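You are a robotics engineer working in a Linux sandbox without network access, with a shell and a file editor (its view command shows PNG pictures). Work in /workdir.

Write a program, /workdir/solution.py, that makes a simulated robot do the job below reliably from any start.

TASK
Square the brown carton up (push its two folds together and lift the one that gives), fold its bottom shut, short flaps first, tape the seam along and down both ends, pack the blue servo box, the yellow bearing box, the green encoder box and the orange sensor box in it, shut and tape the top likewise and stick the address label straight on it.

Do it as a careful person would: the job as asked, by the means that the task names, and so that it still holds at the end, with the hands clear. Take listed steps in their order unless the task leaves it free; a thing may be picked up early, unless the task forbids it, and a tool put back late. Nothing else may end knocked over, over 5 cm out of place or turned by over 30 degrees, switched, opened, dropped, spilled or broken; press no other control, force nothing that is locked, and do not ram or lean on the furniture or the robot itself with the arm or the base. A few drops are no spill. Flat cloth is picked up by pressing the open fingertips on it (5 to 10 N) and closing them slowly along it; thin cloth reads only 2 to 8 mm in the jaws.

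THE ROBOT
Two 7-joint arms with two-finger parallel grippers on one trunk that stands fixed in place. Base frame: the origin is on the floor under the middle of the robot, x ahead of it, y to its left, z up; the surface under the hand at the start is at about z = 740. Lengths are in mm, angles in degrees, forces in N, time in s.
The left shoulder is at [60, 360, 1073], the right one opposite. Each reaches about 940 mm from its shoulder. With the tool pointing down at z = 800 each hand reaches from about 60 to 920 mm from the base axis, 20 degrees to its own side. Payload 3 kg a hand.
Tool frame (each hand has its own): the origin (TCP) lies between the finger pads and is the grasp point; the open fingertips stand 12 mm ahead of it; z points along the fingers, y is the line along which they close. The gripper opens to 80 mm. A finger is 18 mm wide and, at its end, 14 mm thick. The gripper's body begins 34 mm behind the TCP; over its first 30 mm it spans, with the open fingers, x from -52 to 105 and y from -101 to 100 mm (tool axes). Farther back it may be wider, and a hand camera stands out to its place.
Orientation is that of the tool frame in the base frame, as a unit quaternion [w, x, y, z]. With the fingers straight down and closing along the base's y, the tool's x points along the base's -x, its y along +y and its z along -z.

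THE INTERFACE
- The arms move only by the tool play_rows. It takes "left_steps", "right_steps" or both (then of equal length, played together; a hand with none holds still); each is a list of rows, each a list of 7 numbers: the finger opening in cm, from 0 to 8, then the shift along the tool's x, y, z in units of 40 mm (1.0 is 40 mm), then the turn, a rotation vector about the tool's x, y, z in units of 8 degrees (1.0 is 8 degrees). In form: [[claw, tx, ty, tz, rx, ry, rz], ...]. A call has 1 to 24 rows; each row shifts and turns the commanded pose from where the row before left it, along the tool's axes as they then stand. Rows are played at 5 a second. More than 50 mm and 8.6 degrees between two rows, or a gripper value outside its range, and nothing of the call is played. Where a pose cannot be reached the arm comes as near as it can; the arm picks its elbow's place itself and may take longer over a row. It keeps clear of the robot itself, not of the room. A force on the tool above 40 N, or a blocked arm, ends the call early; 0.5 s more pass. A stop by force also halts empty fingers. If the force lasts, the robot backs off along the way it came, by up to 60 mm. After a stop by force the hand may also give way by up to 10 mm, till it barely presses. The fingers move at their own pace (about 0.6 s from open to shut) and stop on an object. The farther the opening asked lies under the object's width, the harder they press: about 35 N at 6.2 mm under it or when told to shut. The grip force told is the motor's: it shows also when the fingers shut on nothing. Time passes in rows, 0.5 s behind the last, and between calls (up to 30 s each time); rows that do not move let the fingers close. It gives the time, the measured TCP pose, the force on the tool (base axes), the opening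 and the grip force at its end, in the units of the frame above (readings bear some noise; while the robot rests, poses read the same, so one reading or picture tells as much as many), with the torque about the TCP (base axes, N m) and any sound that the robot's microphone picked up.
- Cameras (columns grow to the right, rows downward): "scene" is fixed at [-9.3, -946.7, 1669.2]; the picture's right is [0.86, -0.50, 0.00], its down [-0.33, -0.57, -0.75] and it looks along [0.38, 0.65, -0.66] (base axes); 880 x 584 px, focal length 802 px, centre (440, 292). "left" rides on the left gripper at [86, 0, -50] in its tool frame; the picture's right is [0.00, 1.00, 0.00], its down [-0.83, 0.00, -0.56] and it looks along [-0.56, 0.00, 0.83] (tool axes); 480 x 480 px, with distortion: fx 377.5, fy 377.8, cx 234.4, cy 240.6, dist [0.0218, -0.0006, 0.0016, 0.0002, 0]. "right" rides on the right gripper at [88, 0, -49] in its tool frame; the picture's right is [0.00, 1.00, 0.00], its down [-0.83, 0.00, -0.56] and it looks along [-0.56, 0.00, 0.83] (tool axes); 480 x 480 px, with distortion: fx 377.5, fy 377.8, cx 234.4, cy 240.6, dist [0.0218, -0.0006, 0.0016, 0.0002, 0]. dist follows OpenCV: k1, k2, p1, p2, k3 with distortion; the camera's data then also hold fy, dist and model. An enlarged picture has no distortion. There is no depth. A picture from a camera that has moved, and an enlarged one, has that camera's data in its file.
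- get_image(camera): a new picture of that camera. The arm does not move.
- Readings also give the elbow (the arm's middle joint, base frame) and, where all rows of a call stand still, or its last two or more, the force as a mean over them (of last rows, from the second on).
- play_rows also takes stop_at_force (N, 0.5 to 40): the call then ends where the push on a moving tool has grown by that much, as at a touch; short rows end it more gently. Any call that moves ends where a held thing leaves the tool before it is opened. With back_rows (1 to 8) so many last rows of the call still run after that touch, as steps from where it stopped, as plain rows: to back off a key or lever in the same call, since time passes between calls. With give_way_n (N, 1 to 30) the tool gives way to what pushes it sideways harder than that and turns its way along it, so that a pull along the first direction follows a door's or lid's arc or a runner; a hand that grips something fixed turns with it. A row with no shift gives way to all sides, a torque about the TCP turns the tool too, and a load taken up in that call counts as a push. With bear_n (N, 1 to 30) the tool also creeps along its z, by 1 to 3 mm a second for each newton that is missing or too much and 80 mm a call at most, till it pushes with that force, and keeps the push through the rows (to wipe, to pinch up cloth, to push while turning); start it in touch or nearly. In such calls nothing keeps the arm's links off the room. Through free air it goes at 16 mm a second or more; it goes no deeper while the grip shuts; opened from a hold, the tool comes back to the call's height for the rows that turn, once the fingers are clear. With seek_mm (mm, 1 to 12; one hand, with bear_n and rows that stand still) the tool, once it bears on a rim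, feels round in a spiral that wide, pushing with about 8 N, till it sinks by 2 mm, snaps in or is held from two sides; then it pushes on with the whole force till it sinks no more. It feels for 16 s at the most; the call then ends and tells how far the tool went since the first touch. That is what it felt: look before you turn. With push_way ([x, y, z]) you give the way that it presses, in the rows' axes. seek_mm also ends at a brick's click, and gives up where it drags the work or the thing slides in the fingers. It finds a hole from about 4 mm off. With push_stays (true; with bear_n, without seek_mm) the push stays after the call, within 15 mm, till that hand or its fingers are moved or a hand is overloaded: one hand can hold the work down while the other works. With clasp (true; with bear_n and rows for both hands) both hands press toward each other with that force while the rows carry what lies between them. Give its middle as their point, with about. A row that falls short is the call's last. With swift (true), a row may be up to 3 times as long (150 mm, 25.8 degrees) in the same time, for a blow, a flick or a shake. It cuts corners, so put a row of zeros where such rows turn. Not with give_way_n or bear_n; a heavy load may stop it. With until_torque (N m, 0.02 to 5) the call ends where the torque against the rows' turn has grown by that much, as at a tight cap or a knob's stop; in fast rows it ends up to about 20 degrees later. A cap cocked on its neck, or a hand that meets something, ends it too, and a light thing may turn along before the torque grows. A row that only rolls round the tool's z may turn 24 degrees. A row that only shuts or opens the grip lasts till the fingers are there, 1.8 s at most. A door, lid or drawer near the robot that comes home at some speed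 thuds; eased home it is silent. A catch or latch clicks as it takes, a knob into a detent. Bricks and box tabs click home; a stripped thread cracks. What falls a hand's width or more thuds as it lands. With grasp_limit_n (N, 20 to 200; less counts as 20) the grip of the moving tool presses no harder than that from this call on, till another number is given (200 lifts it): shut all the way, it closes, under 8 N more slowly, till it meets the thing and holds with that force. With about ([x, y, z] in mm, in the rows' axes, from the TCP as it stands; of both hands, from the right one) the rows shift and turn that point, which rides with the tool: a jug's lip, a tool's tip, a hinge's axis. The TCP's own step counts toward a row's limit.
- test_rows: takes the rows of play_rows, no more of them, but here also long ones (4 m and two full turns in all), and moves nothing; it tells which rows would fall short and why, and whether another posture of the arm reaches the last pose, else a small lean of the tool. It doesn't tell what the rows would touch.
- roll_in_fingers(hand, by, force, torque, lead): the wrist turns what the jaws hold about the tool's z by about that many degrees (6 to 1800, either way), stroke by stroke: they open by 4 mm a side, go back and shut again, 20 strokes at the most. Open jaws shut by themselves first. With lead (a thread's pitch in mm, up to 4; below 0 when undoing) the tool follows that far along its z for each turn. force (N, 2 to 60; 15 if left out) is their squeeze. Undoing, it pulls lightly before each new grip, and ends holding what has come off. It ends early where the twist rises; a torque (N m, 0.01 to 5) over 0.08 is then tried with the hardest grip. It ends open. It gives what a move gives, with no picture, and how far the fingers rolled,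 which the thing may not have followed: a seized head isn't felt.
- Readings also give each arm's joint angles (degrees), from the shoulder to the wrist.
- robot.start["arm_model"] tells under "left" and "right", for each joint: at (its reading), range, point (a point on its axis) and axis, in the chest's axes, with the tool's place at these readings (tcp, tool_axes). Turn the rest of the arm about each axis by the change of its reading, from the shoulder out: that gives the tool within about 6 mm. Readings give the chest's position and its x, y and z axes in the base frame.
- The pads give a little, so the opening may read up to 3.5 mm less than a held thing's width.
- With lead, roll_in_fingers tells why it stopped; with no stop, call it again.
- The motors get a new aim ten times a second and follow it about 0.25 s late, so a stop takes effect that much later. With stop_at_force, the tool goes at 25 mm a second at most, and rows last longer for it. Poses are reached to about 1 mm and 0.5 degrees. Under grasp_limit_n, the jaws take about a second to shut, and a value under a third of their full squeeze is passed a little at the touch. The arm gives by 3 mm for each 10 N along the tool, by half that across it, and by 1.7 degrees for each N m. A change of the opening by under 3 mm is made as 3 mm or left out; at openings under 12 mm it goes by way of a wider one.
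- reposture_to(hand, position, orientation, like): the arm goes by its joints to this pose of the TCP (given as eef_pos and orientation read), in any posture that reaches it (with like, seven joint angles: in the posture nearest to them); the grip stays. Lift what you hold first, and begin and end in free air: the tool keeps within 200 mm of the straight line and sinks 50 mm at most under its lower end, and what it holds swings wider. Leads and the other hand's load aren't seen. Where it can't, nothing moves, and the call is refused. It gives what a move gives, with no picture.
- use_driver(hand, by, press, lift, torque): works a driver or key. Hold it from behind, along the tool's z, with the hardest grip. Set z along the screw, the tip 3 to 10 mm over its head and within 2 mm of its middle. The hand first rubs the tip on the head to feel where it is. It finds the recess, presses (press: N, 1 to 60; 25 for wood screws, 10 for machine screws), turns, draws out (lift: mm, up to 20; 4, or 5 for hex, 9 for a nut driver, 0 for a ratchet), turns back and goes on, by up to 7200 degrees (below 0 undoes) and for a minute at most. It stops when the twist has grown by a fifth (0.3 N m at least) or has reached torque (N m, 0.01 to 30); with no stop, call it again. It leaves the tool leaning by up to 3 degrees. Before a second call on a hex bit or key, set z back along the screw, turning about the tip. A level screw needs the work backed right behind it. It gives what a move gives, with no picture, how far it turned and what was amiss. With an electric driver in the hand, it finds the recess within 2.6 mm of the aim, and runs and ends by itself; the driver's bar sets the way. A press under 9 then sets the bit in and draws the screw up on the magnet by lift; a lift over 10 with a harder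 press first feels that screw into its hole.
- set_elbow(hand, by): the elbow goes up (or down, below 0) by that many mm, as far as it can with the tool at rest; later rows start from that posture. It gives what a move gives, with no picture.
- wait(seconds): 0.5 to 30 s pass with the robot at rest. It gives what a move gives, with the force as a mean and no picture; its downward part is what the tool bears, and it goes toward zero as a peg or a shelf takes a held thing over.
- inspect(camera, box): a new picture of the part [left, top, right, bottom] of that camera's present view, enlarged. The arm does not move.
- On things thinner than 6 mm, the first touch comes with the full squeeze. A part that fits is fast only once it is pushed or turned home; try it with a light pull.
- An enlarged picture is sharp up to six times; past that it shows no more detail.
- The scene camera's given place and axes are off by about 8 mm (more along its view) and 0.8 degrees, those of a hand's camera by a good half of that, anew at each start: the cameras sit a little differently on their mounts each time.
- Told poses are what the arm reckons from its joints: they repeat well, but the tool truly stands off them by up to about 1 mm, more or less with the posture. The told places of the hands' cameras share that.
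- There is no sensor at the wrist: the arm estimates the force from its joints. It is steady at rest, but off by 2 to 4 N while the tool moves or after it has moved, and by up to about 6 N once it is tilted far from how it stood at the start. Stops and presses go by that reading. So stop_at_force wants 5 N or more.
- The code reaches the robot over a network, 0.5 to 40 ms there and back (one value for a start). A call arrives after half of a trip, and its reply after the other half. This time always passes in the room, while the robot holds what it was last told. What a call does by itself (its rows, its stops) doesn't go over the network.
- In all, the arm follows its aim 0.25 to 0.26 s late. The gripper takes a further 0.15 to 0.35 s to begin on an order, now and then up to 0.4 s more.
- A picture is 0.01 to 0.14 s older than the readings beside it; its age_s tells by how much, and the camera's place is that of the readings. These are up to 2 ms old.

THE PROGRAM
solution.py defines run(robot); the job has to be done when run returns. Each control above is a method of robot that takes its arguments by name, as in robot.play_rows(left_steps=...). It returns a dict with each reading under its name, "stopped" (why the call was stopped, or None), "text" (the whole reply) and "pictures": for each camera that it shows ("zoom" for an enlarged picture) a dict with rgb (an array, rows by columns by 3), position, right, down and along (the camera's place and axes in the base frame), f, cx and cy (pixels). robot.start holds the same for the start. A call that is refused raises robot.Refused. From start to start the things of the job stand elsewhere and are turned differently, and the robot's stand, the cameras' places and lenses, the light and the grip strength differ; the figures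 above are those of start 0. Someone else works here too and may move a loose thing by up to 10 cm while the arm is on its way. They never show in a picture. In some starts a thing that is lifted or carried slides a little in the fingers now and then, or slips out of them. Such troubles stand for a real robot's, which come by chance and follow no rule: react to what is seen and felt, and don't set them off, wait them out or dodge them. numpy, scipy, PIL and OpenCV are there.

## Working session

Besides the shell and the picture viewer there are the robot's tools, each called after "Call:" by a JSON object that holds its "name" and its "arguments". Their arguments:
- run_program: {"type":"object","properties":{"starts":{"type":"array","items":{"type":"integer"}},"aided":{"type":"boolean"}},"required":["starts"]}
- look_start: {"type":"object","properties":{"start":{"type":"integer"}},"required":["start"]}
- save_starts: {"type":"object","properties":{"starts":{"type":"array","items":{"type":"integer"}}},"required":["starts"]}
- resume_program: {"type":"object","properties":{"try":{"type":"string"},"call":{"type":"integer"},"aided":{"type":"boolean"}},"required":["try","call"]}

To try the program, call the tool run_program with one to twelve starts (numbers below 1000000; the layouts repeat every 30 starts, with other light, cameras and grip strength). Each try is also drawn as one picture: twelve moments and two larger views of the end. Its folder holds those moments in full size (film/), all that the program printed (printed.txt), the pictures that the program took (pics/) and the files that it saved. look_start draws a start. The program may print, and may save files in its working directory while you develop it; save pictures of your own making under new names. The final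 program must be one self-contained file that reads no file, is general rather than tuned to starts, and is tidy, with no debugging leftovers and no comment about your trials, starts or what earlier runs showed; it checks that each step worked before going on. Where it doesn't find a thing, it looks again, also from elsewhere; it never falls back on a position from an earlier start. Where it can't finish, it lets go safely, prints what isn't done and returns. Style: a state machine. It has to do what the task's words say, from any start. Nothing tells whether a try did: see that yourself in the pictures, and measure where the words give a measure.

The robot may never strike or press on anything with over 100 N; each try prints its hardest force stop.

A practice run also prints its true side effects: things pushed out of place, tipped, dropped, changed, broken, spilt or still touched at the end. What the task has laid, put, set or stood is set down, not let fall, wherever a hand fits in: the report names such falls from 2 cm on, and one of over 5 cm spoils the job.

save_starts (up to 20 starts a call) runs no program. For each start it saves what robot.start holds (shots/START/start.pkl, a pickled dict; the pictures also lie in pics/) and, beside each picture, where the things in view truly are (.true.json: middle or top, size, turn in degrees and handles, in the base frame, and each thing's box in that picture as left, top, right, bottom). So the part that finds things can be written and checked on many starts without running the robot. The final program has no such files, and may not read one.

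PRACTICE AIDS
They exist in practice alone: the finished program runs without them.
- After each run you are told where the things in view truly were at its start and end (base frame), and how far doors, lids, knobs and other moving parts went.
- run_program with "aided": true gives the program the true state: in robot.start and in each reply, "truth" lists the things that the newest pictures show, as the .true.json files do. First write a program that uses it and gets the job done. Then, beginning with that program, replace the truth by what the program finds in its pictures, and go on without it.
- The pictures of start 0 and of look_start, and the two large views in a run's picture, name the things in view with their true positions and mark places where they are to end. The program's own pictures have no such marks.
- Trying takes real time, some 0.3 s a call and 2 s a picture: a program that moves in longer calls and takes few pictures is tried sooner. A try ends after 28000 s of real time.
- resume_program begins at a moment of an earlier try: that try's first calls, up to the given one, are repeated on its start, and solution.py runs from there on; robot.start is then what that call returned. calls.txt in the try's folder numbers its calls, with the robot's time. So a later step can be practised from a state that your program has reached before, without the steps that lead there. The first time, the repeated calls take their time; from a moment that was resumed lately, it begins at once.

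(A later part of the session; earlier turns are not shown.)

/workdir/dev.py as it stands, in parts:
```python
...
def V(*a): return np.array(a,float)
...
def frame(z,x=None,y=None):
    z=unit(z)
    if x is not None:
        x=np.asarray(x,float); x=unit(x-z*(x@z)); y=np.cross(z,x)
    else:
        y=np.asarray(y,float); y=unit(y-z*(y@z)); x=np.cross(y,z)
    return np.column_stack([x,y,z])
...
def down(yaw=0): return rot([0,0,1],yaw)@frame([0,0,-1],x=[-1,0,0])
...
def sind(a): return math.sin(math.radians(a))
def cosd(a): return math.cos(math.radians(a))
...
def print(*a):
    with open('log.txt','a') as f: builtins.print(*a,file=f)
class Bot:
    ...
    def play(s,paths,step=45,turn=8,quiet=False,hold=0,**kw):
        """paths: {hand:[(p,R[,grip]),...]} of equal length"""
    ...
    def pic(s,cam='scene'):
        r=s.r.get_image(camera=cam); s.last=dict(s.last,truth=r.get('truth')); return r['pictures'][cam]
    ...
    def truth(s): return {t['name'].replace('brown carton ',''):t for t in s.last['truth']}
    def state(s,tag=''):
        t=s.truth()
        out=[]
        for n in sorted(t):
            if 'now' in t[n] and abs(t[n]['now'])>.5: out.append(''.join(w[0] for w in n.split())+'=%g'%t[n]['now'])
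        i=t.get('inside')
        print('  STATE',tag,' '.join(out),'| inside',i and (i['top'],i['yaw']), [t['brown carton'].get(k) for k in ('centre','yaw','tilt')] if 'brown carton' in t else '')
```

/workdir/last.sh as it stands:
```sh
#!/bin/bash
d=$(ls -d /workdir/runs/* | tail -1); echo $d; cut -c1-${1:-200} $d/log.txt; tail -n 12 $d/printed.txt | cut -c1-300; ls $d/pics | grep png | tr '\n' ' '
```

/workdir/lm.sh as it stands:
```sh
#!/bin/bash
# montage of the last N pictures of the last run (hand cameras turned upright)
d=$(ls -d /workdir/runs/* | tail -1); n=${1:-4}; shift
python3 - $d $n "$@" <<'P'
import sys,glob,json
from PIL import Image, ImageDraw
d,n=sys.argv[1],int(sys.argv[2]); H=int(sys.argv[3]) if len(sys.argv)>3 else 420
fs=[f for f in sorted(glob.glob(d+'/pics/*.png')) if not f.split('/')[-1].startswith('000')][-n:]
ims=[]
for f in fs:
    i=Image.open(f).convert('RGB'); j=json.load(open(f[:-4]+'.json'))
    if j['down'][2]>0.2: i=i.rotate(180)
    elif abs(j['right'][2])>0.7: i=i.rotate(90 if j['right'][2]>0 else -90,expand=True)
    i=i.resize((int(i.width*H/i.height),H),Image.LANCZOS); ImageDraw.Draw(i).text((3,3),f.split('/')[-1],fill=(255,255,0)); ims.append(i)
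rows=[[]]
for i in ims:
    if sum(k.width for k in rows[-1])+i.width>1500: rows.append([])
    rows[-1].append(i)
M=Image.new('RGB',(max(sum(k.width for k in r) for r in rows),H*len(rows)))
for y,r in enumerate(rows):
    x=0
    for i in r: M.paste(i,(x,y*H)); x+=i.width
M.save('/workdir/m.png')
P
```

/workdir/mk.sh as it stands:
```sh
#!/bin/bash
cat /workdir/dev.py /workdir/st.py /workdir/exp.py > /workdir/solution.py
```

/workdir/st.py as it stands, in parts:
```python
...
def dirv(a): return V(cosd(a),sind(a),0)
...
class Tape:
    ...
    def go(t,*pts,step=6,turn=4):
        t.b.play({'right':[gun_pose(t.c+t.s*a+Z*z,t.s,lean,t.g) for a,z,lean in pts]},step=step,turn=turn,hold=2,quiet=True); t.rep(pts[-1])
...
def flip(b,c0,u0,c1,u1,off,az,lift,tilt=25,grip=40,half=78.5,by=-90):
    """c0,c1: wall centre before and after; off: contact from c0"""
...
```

```bash
cd /workdir; ./last.sh
```

```text
/workdir/runs/039_start0
('closed', 0, 78.5) [515.0, -89.0, 871.0] 180.0 90 [515.0, -212.0, 922.0] [ 1.2 10.5  3.2] [ -0.9 -15.5   2.3]
up [515.0, -88.0, 910.0] 180.0 90 [514.0, -211.0, 961.0] [0.3 9.4 0.2] [ -1.7 -15.3   1.3]
3s [515.0, -88.0, 910.0] 180.0 90 [515.0, -211.0, 961.0] [0.2 9.6 0.3] [ -1.7 -15.5   1.3]
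12 [513.0, -88.0, 911.0] 180.0 90 [522.0, -211.0, 961.0] [ 0.6 10.3  1. ] [ -1.5 -14.2   1.4]
0 [515.0, -88.0, 910.0] 180.0 90 [515.0, -211.0, 961.0] [0.6 9.3 1.1] [ -1.4 -15.1   0.1]
('closed', 15, 78.5) [515.0, -89.0, 871.0] 180.0 90 [514.0, -212.0, 922.0] [ 2.4 10.5  2.6] [ -3.9 -14.4   0.2]
up [515.0, -88.0, 910.0] 180.0 90 [514.0, -211.0, 962.0] [ 1.1 10.5 -0.6] [ -0.4 -13.6  -0.5]
3s [515.0, -88.0, 910.0] 180.0 90 [514.0, -211.0, 962.0] [ 1.  10.5 -0.6] [ -0.5 -13.8  -0.5]
12 [511.0, -89.0, 910.0] 180.0 89 [522.0, -211.0, 961.0] [0.4 9.7 0.3] [ -1.2 -14.8   1. ]
0 [514.0, -89.0, 910.0] 180.0 90 [514.0, -211.0, 962.0] [ 1.8  9.8 -0.5] [ -3.5 -14.    1.2]
('closed', 25, 78.5) [514.0, -90.0, 871.0] 180.0 90 [513.0, -213.0, 922.0] [ 2.4 10.5  1.1] [ -1.9 -14.3   1. ]
up [514.0, -90.0, 874.0] 180.0 90 [513.0, -213.0, 925.0] [ 0.3 10.  -0.3] [ -0.8 -14.1   1.6]
3s [514.0, -90.0, 874.0] 180.0 90 [513.0, -213.0, 925.0] [ 0.2 10.  -0.2] [ -1.  -14.4   1.6]
12 [514.0, -90.0, 871.0] 180.0 90 [513.0, -213.0, 922.0] [1.  9.2 8.9] [  0.  -10.3  11.3]
0 [514.0, -89.0, 871.0] 180.0 90 [514.0, -212.0, 922.0] [2.9 9.4 3.3] [ -1.8 -11.4   1.3]
('closed', 25, 72) [513.0, -90.0, 871.0] 180.0 90 [512.0, -213.0, 922.0] [ 1.2 22.   0. ] [  0.3 -25.7   1.6]
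up [513.0, -90.0, 873.0] 180.0 89 [512.0, -213.0, 925.0] [ 0.5 23.  -1.1] [ -0.6 -26.9   0.2]
3s [513.0, -90.0, 873.0] 180.0 89 [512.0, -213.0, 925.0] [ 0.6 23.  -1.1] [ -0.6 -26.7  -0.1]
12 [512.0, -90.0, 871.0] -180.0 90 [512.0, -213.0, 922.0] [ 0.  21.2 10.5] [ -3.9 -24.2  11. ]
0 [513.0, -90.0, 871.0] 180.0 90 [513.0, -213.0, 922.0] [ 3.4 17.9  8.1] [ -2.8 -21.6   8.8]
207_scene.png 208_scene.png 
```

```bash
cd /workdir
cat >> st.py <<'E'
def twist(b,h,c,a,c2,a2,top,press=5):
    def at(c,a,dz): return V(c[0],c[1],top+12+dz),down(a+180),80
    b.go(h,*at(c,a,100),quiet=True); b.go(h,*at(c,a,15),quiet=True); b.go(h,*at(c,a,-press),step=8,hold=1)
    b.play({h:[at(c+(c2-c)*f,a+(a2-a)*f,-press) for f in np.linspace(0,1,8)]},step=10,turn=3,hold=1); b.state('twisted')
    b.go(h,*at(c2,a2,15),step=10,quiet=True); b.go(h,*at(c2,a2,120),quiet=True)
def wall_centre(b):
    t=b.truth(); print({n:t[n]['centre'] for n in t if 'wall' in n})
E
cat > exp.py <<'E'
def run(robot):
    b=Bot(robot); b.pic()
    b.go('left',V(400,100,1100),down(0),quiet=True)
    twist(b,'right',V(514,-170,0),-180,V(470,-190,0),-155,924)
    twist(b,'right',V(470,-190,0),-155,V(450,-190,0),-180,924)
    k=b.truth()['brown carton']; u=dirv(k['yaw']+90); c=V(*k['centre'])+82*u; w=np.cross(Z,u)
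    flip(b,c,u,V(430,-191,854),-Y,w*30+Z*15,70,lambda f:740+131*cosd(90*f)+114*sind(90*f),tilt=10,grip=50)
    b.pic(); b.state()
    flip(b,V(430,-191,854),-Y,V(440,-180,793),-Y,X*25+Z*25,70,lambda f:740+114*cosd(90*f)+53*sind(90*f),tilt=10,grip=30)
    b.pic(); b.state()
E
./mk.sh
```

```text
(no output)
```

Call:
{"name": "resume_program", "arguments": {"try": "038_start0", "call": 162, "aided": true}}

```text
start 0: the program ran to its end; ended at 369 s after 32 calls; force stops 0; side effects: none; picture: runs/040_start0/film.png
truly, at the start (base frame, mm): blue servo box middle [451.0, 172.0, 769.0], turned -107.0 degrees; brown carton inside top [358.0, -162.0, 823.0], turned -86.0 degrees; yellow bearing box middle [423.0, 81.0, 763.0], turned -107.0 degrees; green encoder box middle [368.0, 197.0, 766.0], turned -107.0 degrees; orange sensor box middle [341.0, 106.0, 767.0], turned -107.0 degrees; address label middle [556.0, 138.0, 815.0], turned -76.0 degrees; label feeder middle [600.0, 149.0, 777.0], turned -76.0 degrees; picking board middle [391.0, 143.0, 744.0], turned -107.0 degrees; brown carton back top flap middle [506.0, -312.0, 751.0], turned to 0.0 degrees (shut 90.0, open 0.0); brown carton right top flap middle [504.0, -342.0, 745.0], turned to -0.0 degrees (shut 90.0, open 0.0); brown carton back wall middle [415.0, -318.0, 751.0], turned to 178.0 degrees (shut 90.0, open 0.0); brown carton right wall middle [417.0, -349.0, 745.0], turned to 2.0 degrees (shut 90.0, open 0.0); carton leaflet middle [782.0, -169.0, 873.0], turned -86.0 degrees; red tape gun middle [435.0, -515.0, 769.0], turned -2.0 degrees; brown carton front top flap middle [494.0, -152.0, 742.0], turned to 0.0 degrees (shut 90.0, open 0.0); brown carton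 left top flap middle [488.0, -122.0, 748.0], turned to 0.0 degrees (shut 90.0, open 0.0)
truly, at the end (base frame, mm): brown carton middle [438.0, -97.0, 792.0], turned 0.0 degrees; blue servo box middle [451.0, 172.0, 769.0], turned -107.0 degrees; yellow bearing box middle [423.0, 81.0, 763.0], turned -107.0 degrees; green encoder box middle [368.0, 197.0, 766.0], turned -107.0 degrees; orange sensor box middle [341.0, 106.0, 767.0], turned -107.0 degrees; brown carton back top flap middle [440.0, -261.0, 884.0], turned to -0.4 degrees (shut 90.0, open 0.0); brown carton front top flap middle [438.0, -98.0, 884.0], turned to 0.9 degrees (shut 90.0, open 0.0); brown carton back wall middle [440.0, -261.0, 793.0], turned to 90.1 degrees (shut 90.0, open 0.0); brown carton left top flap middle [327.0, -180.0, 880.0], turned to 0.0 degrees (shut 90.0, open 0.0); brown carton right top flap middle [551.0, -178.0, 880.0], turned to 0.4 degrees (shut 90.0, open 0.0); brown carton left wall middle [327.0, -180.0, 793.0], turned to 89.9 degrees (shut 90.0, open 0.0); brown carton back bottom flap middle [439.0, -221.0, 742.0], turned to 89.9 degrees (shut 90.0, open 0.0); brown carton front bottom flap middle [439.0, -138.0, 742.0], turned to 90.1 degrees (shut 90.0, open 0.0); brown carton right wall middle [551.0, -179.0, 793.0], turned to 89.9 degrees (shut 90.0, open 0.0); brown carton left bottom flap middle [368.0, -180.0, 746.0], turned to 89.8 degrees (shut 90.0, open 0.0); brown carton right bottom flap middle [510.0, -179.0, 746.0], turned to 89.8 degrees (shut 90.0, open 0.0)
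truly, parts that move: brown carton back top flap turns from 90 (shut) to 0 (open) degrees: 0 at the start, -1.8 to 4 on the way, -0.4 at the end; brown carton right top flap turns from 90 (shut) to 0 (open) degrees: -0 at the start, -0 to 0.4 on the way, 0.4 at the end; brown carton back wall turns from 90 (shut) to 0 (open) degrees: 178 at the start, 90.1 to 178 on the way, 90.1 at the end; brown carton right wall turns from 90 (shut) to 0 (open) degrees: 2 at the start, 2 to 89.9 on the way, 89.9 at the end; brown carton front top flap turns from 90 (shut) to 0 (open) degrees: 0 at the start, -1 to 2.9 on the way, 0.9 at the end; brown carton left top flap turns from 90 (shut) to 0 (open) degrees: 0 at the start, 0 to 0 on the way, 0 at the end; brown carton front bottom flap turns from 90 (shut) to 0 (open) degrees: 90.2 at the start, 90.1 to 90.2 on the way, 90.1 at the end; brown carton back bottom flap turns from 90 (shut) to 0 (open) degrees: 90 at the start, 89.9 to 90 on the way, 89.9 at the end
```

```bash
cd /workdir; ./last.sh
```

```text
/workdir/runs/040_start0
312.3 r [ 514. -170.  931.] err [0.9 0.4 5. ] 0.4 F [-2.1 -1.5 10.2] op 80.0 q [ 20   2   2 138   0  40  23]
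316.1 r [ 470. -190.  931.] err [2.3 1.  4.9] 0.6 F [3.5 1.8 8.4] op 79.8 q [ 20  -5   2 147   0  37  -2]
  STATE twisted bbf=90 btf=4 bw=90.1 fbf=90.2 ftf=-1 rbf=89.9 rw=89.9 | inside ([479.0, -187.0, 916.0], -165.0) [[458.0, -108.0, 871.0], -165.0, 90]
321.1 r [ 470. -190.  931.] err [0.5 0.3 4.8] 0.4 F [-3.8 -0.5 10.4] op 79.8 q [ 20  -5   3 147   0  38  -2]
324.9 r [ 450. -190.  931.] err [2.5 1.1 4.8] 0.6 F [ 3.2  0.6 10.3] op 80.0 q [ 19  -8   5 150   1  37  23]
  STATE twisted bbf=90 btf=-1.8 bw=90.1 fbf=90.2 ftf=2.9 rbf=89.9 rw=89.9 | inside ([466.0, -185.0, 916.0], -171.0) [[454.0, -104.0, 871.0], -171.0, 90]
331.6 l [ 467.5  -46.6 1013.7] err [-2.  -0.4 -0.5] 0.2 F [ 1.6 -1.4  1. ] op 50.0 q [-29  18  61 136 106  58  97]
331.6 r [ 510.8 -320.  1013.7] err [0.2 0.2 0.7] 0.4 F [-4.6 -3.1  1.7] op 50.0 q [ -2  22 -19 119  61 116 100]
335.5 l [474.8 -92.5 883.7] err [-1.4  4.4  1.2] 0.3 F [-1.7 11.6  5.3] op 50.3 q [-14  45  49 124 104  49  81]
335.5 r [ 503.5 -274.   883.7] err [ 2.1 -6.   0.2] 0.5 F [ -1.  -14.8   1.4] op 49.9 q [  0  36 -15 118  64 107  90]
  STATE closed bbf=90 bw=90.1 fbf=90.2 ftf=0.9 rbf=89.9 rw=89.9 | inside ([466.0, -187.0, 916.0], -171.0) [[454.0, -106.0, 871.0], -171.0, 90]
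340.0 l [448.4 -96.8 950.9] err [-0.5  4.8 -0. ] 0.1 F [ 0.1 11.7  0.5] op 50.2 q [-14  28  53 131 111  47  44]
340.0 r [ 462.8 -280.   950.9] err [ 1.5 -5.6 -0.4] 0.6 F [ -0.2 -13.6   0.4] op 49.9 q [  0  15 -17 137  66  97  49]
  STATE mid bbf=90 bw=90.1 fbf=90.2 ftf=0.9 rbf=89.9 rw=89.9 | inside ([417.0, -191.0, 957.0], -177.0) [[443.0, -107.0, 926.0], -177.0, 91]
344.1 l [417.3 -99.1 889.6] err [-0.6  5.3 -0.3] 0.3 F [ 2.  11.1  0.6] op 50.2 q [ -5  32  45 134 121  50 -14]
344.1 r [ 417.3 -282.9  889.6] err [ 1.2 -5.4  0.1] 0.3 F [ -0.4 -17.1   0.9] op 50.0 q [ -3  16 -16 149  74  89  -6]
  STATE turned bbf=90 bw=90.1 fbf=90.2 ftf=0.9 rbf=89.9 rw=89.9 | inside ([386.0, -190.0, 866.0], 113.0) [[430.0, -109.0, 868.0], 113.0, 91]
345.5 l [417.3 -99.1 877.6] err [-0.7  5.9  0.1] 0.2 F [ 0.8 12.2  2.6] op 50.2 q [ -4  34  44 133 121  50 -15]
345.5 r [ 417.3 -282.9  877.6] err [ 1.1 -4.7  1.4] 0.2 F [ -2.2 -14.4   2.7] op 50.0 q [ -3  18 -16 148  75  89  -8]
  STATE down bbf=90 bw=90.1 fbf=90.2 ftf=0.9 rbf=89.9 rw=89.9 | inside ([386.0, -190.0, 855.0], 108.0) [[430.0, -108.0, 856.0], 108.0, 91]
  STATE let go bbf=90 bw=90.1 fbf=90.2 ftf=0.9 rbf=89.9 rw=89.9 | inside ([385.0, -191.0, 854.0], -90.0) [[429.0, -109.0, 853.0], -90.0, 90]
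  STATE  bbf=90 bw=90.1 fbf=90.2 ftf=0.9 lbf=89.9 lw=89.9 rbf=89.9 | inside ([385.0, -191.0, 854.0], -90.0) [[429.0, -109.0, 853.0], -90.0, 90]
352.6 l [ 448.6  -52.6 1006.7] err [-1.6 -0.1  0.4] 0.2 F [ 1.1 -1.5  2.1] op 30.0 q [-20  18  51 134  98  65 101]
352.6 r [ 448.6 -329.4 1006.7] err [-0.  -0.4  0. ] 0.1 F [-1.8 -1.9  1. ] op 30.0 q [ -6  11 -19 136  60 108  97]
355.8 l [448.6 -99.1 876.7] err [-0.8  4.9  0.7] 0.5 F [ 0.1 12.6  5.4] op 30.0 q [ -8  43  43 124  96  56  86]
355.8 r [ 448.6 -282.9  876.7] err [ 0.6 -5.7  0.1] 0.4 F [ -1.9 -15.5   2.3] op 30.0 q [ -2  29 -16 133  67 101  84]
  STATE closed bbf=90 bw=90.1 fbf=90.2 ftf=0.9 lbf=89.9 lw=89.9 rbf=89.9 | inside ([386.0, -192.0, 854.0], -99.0) [[430.0, -110.0, 853.0], -99.0, 90]
360.4 l [432.1 -93.6 899.3] err [-0.7  5.7  0.1] 0.1 F [ 2.6 10.6  0.9] op 30.0 q [ -7  33  44 130 106  52  41]
360.4 r [ 432.1 -277.4  899.3] err [ 0.4 -4.9  0.4] 0.4 F [ -2.8 -14.3   1.3] op 30.0 q [ -3  18 -15 143  69  92  42]
  STATE mid bbf=89.9 bw=90.1 fbf=90.1 ftf=0.9 lbf=89.9 lw=89.9 rbf=89.9 | inside ([404.0, -185.0, 839.0], 0.0) [[436.0, -103.0, 870.0], 0.0, 90]
364.5 l [417.3 -88.1 823.6] err [-1.   5.4  0.1] 0.6 F [ 1.3 12.8  0.5] op 30.0 q [  1  40  36 131 120  54 -19]
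364.5 r [ 417.3 -271.9  823.6] err [ 0.2 -5.4  0.2] 0.4 F [ -1.5 -15.5   0.4] op 30.0 q [ -4  28 -13 145  78  88 -14]
  STATE turned bbf=89.9 bw=90.1 fbf=90.1 ftf=0.9 lbf=89.8 lw=89.9 rbf=89.8 rw=89.9 | inside None [[440.0, -98.0, 806.0], 0.0, 90]
365.9 l [417.3 -88.1 811.6] err [-0.8  5.7 -0.3] 0.4 F [ 1.5 10.2  0.2] op 30.0 q [  1  42  35 130 119  54 -20]
365.9 r [ 417.3 -271.9  811.6] err [ 0.3 -5.4  0.5] 0.2 F [ -2.3 -15.2   1.8] op 30.0 q [ -4  31 -12 144  78  88 -15]
  STATE down bbf=89.9 bw=90.1 fbf=90.1 ftf=0.9 lbf=89.8 lw=89.9 rbf=89.8 rw=89.9 | inside None [[440.0, -98.0, 794.0], 0.0, 90]
  STATE let go bbf=89.9 bw=90.1 fbf=90.1 ftf=0.9 lbf=89.8 lw=89.9 rbf=89.8 rw=89.9 | inside None [[438.0, -97.0, 792.0], 0.0, 90]
  STATE  bbf=89.9 bw=90.1 fbf=90.1 ftf=0.9 lbf=89.8 lw=89.9 rw=89.9 | inside None [[438.0, -97.0, 792.0], 0.0, 90]
208_scene.png 209_scene.png 233_scene.png 243_scene.png 
```

```bash
cd /workdir
tail -1 runs/040_start0/calls.txt
cat >> st.py <<'E'
def tilted(d,t): return frame(-Z*cosd(t)+d*sind(t),x=d)
E
cat > exp.py <<'E'
def run(robot):
    b=Bot(robot); b.pic()
    b.play({'left':[(V(420,60,1080),down(0))],'right':[(V(450,-450,1080),down(0))]},quiet=True)
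    for h,d in (('left',Y),('right',-Y)):
        k=b.truth()['brown carton']; c=V(*k['centre'])+82*dirv(k['yaw']-90); c[2]=0
        R=tilted(d,-22); p=c-d*48
        b.go(h,p+Z*1000,R,50)
        for z in (930,905,885,860,830,805,790,775):
            b.go(h,p+Z*z,step=8,hold=1,stop_at_force=10); b.state()
            if b.last['stopped']: break
        b.pic(); b.pic(h)
        b.go(h,p+Z*1000,step=15,quiet=True); b.state()
        b.go(h,p+Z*1080+d*270,down(0),quiet=True)
E
./mk.sh
```

```text
194 368.6 s get_image
```

Call:
{"name": "resume_program", "arguments": {"try": "040_start0", "call": 194, "aided": true}}

```text
start 0: the program ran to its end; ended at 419 s after 27 calls; force stops 0; side effects: none; picture: runs/041_start0/film.png
truly, at the start (base frame, mm): blue servo box middle [451.0, 172.0, 769.0], turned -107.0 degrees; brown carton inside top [358.0, -162.0, 823.0], turned -86.0 degrees; yellow bearing box middle [423.0, 81.0, 763.0], turned -107.0 degrees; green encoder box middle [368.0, 197.0, 766.0], turned -107.0 degrees; orange sensor box middle [341.0, 106.0, 767.0], turned -107.0 degrees; address label middle [556.0, 138.0, 815.0], turned -76.0 degrees; label feeder middle [600.0, 149.0, 777.0], turned -76.0 degrees; picking board middle [391.0, 143.0, 744.0], turned -107.0 degrees; brown carton back top flap middle [506.0, -312.0, 751.0], turned to 0.0 degrees (shut 90.0, open 0.0); brown carton right top flap middle [504.0, -342.0, 745.0], turned to -0.0 degrees (shut 90.0, open 0.0); brown carton back wall middle [415.0, -318.0, 751.0], turned to 178.0 degrees (shut 90.0, open 0.0); brown carton right wall middle [417.0, -349.0, 745.0], turned to 2.0 degrees (shut 90.0, open 0.0); carton leaflet middle [782.0, -169.0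, 873.0], turned -86.0 degrees; red tape gun middle [435.0, -515.0, 769.0], turned -2.0 degrees; brown carton front top flap middle [494.0, -152.0, 742.0], turned to 0.0 degrees (shut 90.0, open 0.0); brown carton left top flap middle [488.0, -122.0, 748.0], turned to 0.0 degrees (shut 90.0, open 0.0)
truly, at the end (base frame, mm): brown carton middle [439.0, -96.0, 792.0], turned 0.0 degrees; blue servo box middle [451.0, 172.0, 769.0], turned -107.0 degrees; brown carton inside top [439.0, -178.0, 748.0], turned 0.0 degrees; yellow bearing box middle [423.0, 81.0, 763.0], turned -107.0 degrees; green encoder box middle [368.0, 197.0, 766.0], turned -107.0 degrees; orange sensor box middle [341.0, 106.0, 767.0], turned -107.0 degrees; address label middle [556.0, 138.0, 815.0], turned -76.0 degrees; brown carton front top flap middle [439.0, -96.0, 884.0], turned to -0.3 degrees (shut 90.0, open 0.0); brown carton back top flap middle [440.0, -261.0, 884.0], turned to -1.2 degrees (shut 90.0, open 0.0); brown carton left top flap middle [327.0, -178.0, 880.0], turned to 0.0 degrees (shut 90.0, open 0.0); brown carton right top flap middle [551.0, -177.0, 880.0], turned to 0.4 degrees (shut 90.0, open 0.0); brown carton back wall middle [440.0, -260.0, 793.0], turned to 90.1 degrees (shut 90.0, open 0.0); red tape gun middle [436.0, -515.0, 769.0], turned -2.0 degrees; picking board middle [391.0, 143.0, 744.0], turned -107.0 degrees; label feeder middle [600.0, 149.0, 777.0], turned -76.0 degrees; brown carton left wall middle [327.0, -179.0, 793.0], turned to 89.9 degrees (shut 90.0, open 0.0)
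truly, parts that move: brown carton back top flap turns from 90 (shut) to 0 (open) degrees: 0 at the start, -3.6 to 4 on the way, -1.2 at the end; brown carton right top flap turns from 90 (shut) to 0 (open) degrees: -0 at the start, -0 to 0.4 on the way, 0.4 at the end; brown carton back wall turns from 90 (shut) to 0 (open) degrees: 178 at the start, 90.1 to 178 on the way, 90.1 at the end; brown carton right wall turns from 90 (shut) to 0 (open) degrees: 2 at the start, 2 to 89.9 on the way, 89.9 at the end; brown carton front top flap turns from 90 (shut) to 0 (open) degrees: 0 at the start, -1 to 2.9 on the way, -0.3 at the end; brown carton left top flap turns from 90 (shut) to 0 (open) degrees: 0 at the start, 0 to 0 on the way, 0 at the end; brown carton front bottom flap turns from 90 (shut) to 0 (open) degrees: 90.2 at the start, 90.1 to 90.2 on the way, 90.1 at the end; brown carton back bottom flap turns from 90 (shut) to 0 (open) degrees: 90 at the start, 89.9 to 90 on the way, 89.9 at the end
```

```bash
cd /workdir; ./last.sh | sed -E 's/(bbf|bw|fbf|lbf|lw|rbf|rw)=[0-9.]+ //g'; ./lm.sh 4 370
```

```text
/workdir/runs/041_start0
374.9 l [ 438. -227. 1000.] err [-0.2  0.8  1.3] 0.2 F [ 2.3 -0.6  0.9] op 50.0 q [  6  35  55 104 -24  38 -21]
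378.4 l [ 438. -227.  930.] err [0.3 0.8 0.8] 0.2 F [ 3.6 -0.5 -0.7] op 50.0 q [ 11  40  49 106 -29  30 -19]
  STATE  ftf=0.9 | inside None [[438.0, -97.0, 792.0], 0.0, 90]
380.1 l [ 438. -227.  905.] err [0.3 0.6 1.3] 0.1 F [ 1.6 -0.4  0.5] op 50.0 q [ 13  42  46 106 -31  28 -18]
  STATE  ftf=0.9 | inside None [[438.0, -97.0, 792.0], 0.0, 90]
381.7 l [ 438. -227.  885.] err [0.4 0.7 1.1] 0.1 F [ 2.7  0.1 -0.1] op 50.0 q [ 14  44  44 106 -32  26 -18]
  STATE  | inside None [[438.0, -97.0, 792.0], 0.0, 90]
383.4 l [ 438. -227.  860.] err [ 0.2 -0.3  1. ] 0.2 F [1.3 0.5 0.9] op 50.0 q [ 16  46  42 105 -33  24 -17]
  STATE  | inside None [[438.0, -97.0, 792.0], 0.0, 90]
385.4 l [ 438. -227.  830.] err [-0.1  0.4  1.3] 0.2 F [1.5 0.5 0.1] op 50.0 q [ 17  50  40 104 -36  22 -16]
  STATE  | inside None [[438.0, -97.0, 792.0], 0.0, 90]
387.1 l [ 438. -227.  805.] err [ 0.5 -0.3  1.5] 0.2 F [ 0.7 -1.1  0.9] op 50.0 q [ 19  52  38 103 -38  20 -15]
  STATE  | inside None [[438.0, -97.0, 792.0], 0.0, 90]
  ?? the left forearm leant on something, up to 44 N 
  ?? hardest press of base, trunk or arm so far 43 N
  ?? stops so far 1
  ?? stopped in row 2 (left hand) the arm was blocked (forearm on something outside); the commanded pose is now the measured one
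  stopped: stopped in row 2 (left hand): the arm was blocked (forearm on something outside); the commanded pose is now the measured one
388.1 l [ 438. -227.  790.] err [ 1.7 -3.6 19.6] 1.3 F [ 2.2  0.6 -0.6] op 50.0 q [ 20  52  37 102 -38  19 -15]
  STATE  btf=-3.6 | inside None [[438.0, -97.0, 792.0], 0.0, 90]
  ?? the left forearm leant on something, up to 16 N 
  ?? hardest press of base, trunk or arm so far 43 N
  ?? stops so far 1
  STATE  btf=-1.2 | inside ([439.0, -180.0, 748.0], 0.0) [[439.0, -98.0, 792.0], 0.0, 90]
  ?? hardest press of base, trunk or arm so far 43 N
  ?? stops so far 1
  ?? hardest press of base, trunk or arm so far 43 N
  ?? stops so far 1
397.3 r [ 439. -132. 1000.] err [-0.9  0.2  2.3] 0.7 F [-1.5 -0.1  0.2] op 50.0 q [ 39 -17 -12 151  26  38 -84]
  ?? hardest press of base, trunk or arm so far 43 N
  ?? stops so far 1
400.9 r [ 439. -132.  930.] err [0.2 0.2 2.5] 0.7 F [ 0.2  1.1 -0.6] op 50.0 q [ 42  -7 -14 152  39  29 -95]
  STATE  btf=-1.2 | inside ([439.0, -180.0, 748.0], 0.0) [[439.0, -98.0, 792.0], 0.0, 90]
  ?? hardest press of base, trunk or arm so far 43 N
  ?? stops so far 1
402.6 r [ 439. -132.  905.] err [0.4 0.9 3.1] 0.7 F [0.1 0.  1.4] op 50.0 q [  44   -3  -14  152   45   26 -101]
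  STATE  btf=-1.2 | inside ([439.0, -180.0, 748.0], 0.0) [[439.0, -98.0, 792.0], 0.0, 90]
  ?? hardest press of base, trunk or arm so far 43 N
  ?? stops so far 1
404.1 r [ 439. -132.  885.] err [0.9 0.8 3.1] 0.7 F [ 0.4 -0.4 -0.4] op 50.0 q [  44    1  -13  151   51   25 -106]
  STATE  btf=-1.2 | inside ([439.0, -180.0, 748.0], 0.0) [[439.0, -98.0, 792.0], 0.0, 90]
  ?? hardest press of base, trunk or arm so far 43 N
  ?? stops so far 1
405.9 r [ 439. -132.  860.] err [0.8 1.1 3.2] 0.7 F [ 0.7 -0.1  0.7] op 50.0 q [  44    5  -12  150   59   23 -113]
  STATE  btf=-1.2 | inside ([439.0, -180.0, 748.0], 0.0) [[439.0, -98.0, 792.0], 0.0, 90]
  ?? hardest press of base, trunk or arm so far 43 N
  ?? stops so far 1
407.8 r [ 439. -132.  830.] err [1.1 1.6 2.9] 0.7 F [0.  0.5 1.8] op 50.0 q [  43   11  -10  147   68   22 -121]
  STATE  | inside ([439.0, -179.0, 748.0], 0.0) [[439.0, -98.0, 792.0], 0.0, 90]
  ?? hardest press of base, trunk or arm so far 43 N
  ?? stops so far 1
409.5 r [ 439. -132.  805.] err [0.8 1.6 3.1] 0.7 F [ 0.   0.7 -1.3] op 50.0 q [  41   16   -8  145   74   21 -128]
  STATE  | inside ([439.0, -179.0, 748.0], 0.0) [[439.0, -97.0, 792.0], 0.0, 90]
  ?? hardest press of base, trunk or arm so far 43 N
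  ?? stops so far 1
410.9 r [ 439. -132.  790.] err [1.1 1.8 3.3] 0.7 F [-1.1  0.2  0.3] op 50.0 q [  41   18   -7  144   78   21 -131]
  STATE  | inside ([439.0, -178.0, 748.0], 0.0) [[439.0, -96.0, 792.0], 0.0, 90]
  ?? hardest press of base, trunk or arm so far 43 N
  ?? stops so far 1
412.2 r [ 439. -132.  775.] err [1.  2.1 2.9] 0.7 F [-0.3  0.5  0.3] op 50.0 q [  42   22   -8  142   82   21 -135]
  STATE  | inside ([439.0, -178.0, 748.0], 0.0) [[439.0, -96.0, 792.0], 0.0, 90]
  ?? hardest press of base, trunk or arm so far 43 N
  ?? stops so far 1
  STATE  btf=-1.2 | inside ([439.0, -178.0, 748.0], 0.0) [[439.0, -96.0, 792.0], 0.0, 90]
  ?? hardest press of base, trunk or arm so far 43 N
  ?? stops so far 1
244_scene.png 245_scene.png 256_scene.png 257_left.png 270_scene.png 271_right.png 
```

```bash
cd /workdir && ls
```

```text
base0.py
cam.py
dev.py
exp.py
f.png
k1.py
k2.py
kin.py
last.sh
lm.sh
ls.sh
m.png
m0.png
m1.png
m2.png
m3.png
mk.sh
mont.py
pics
runs
shots
solution.py
st.py
start0
tab.py
tab.txt
tab2.py
```

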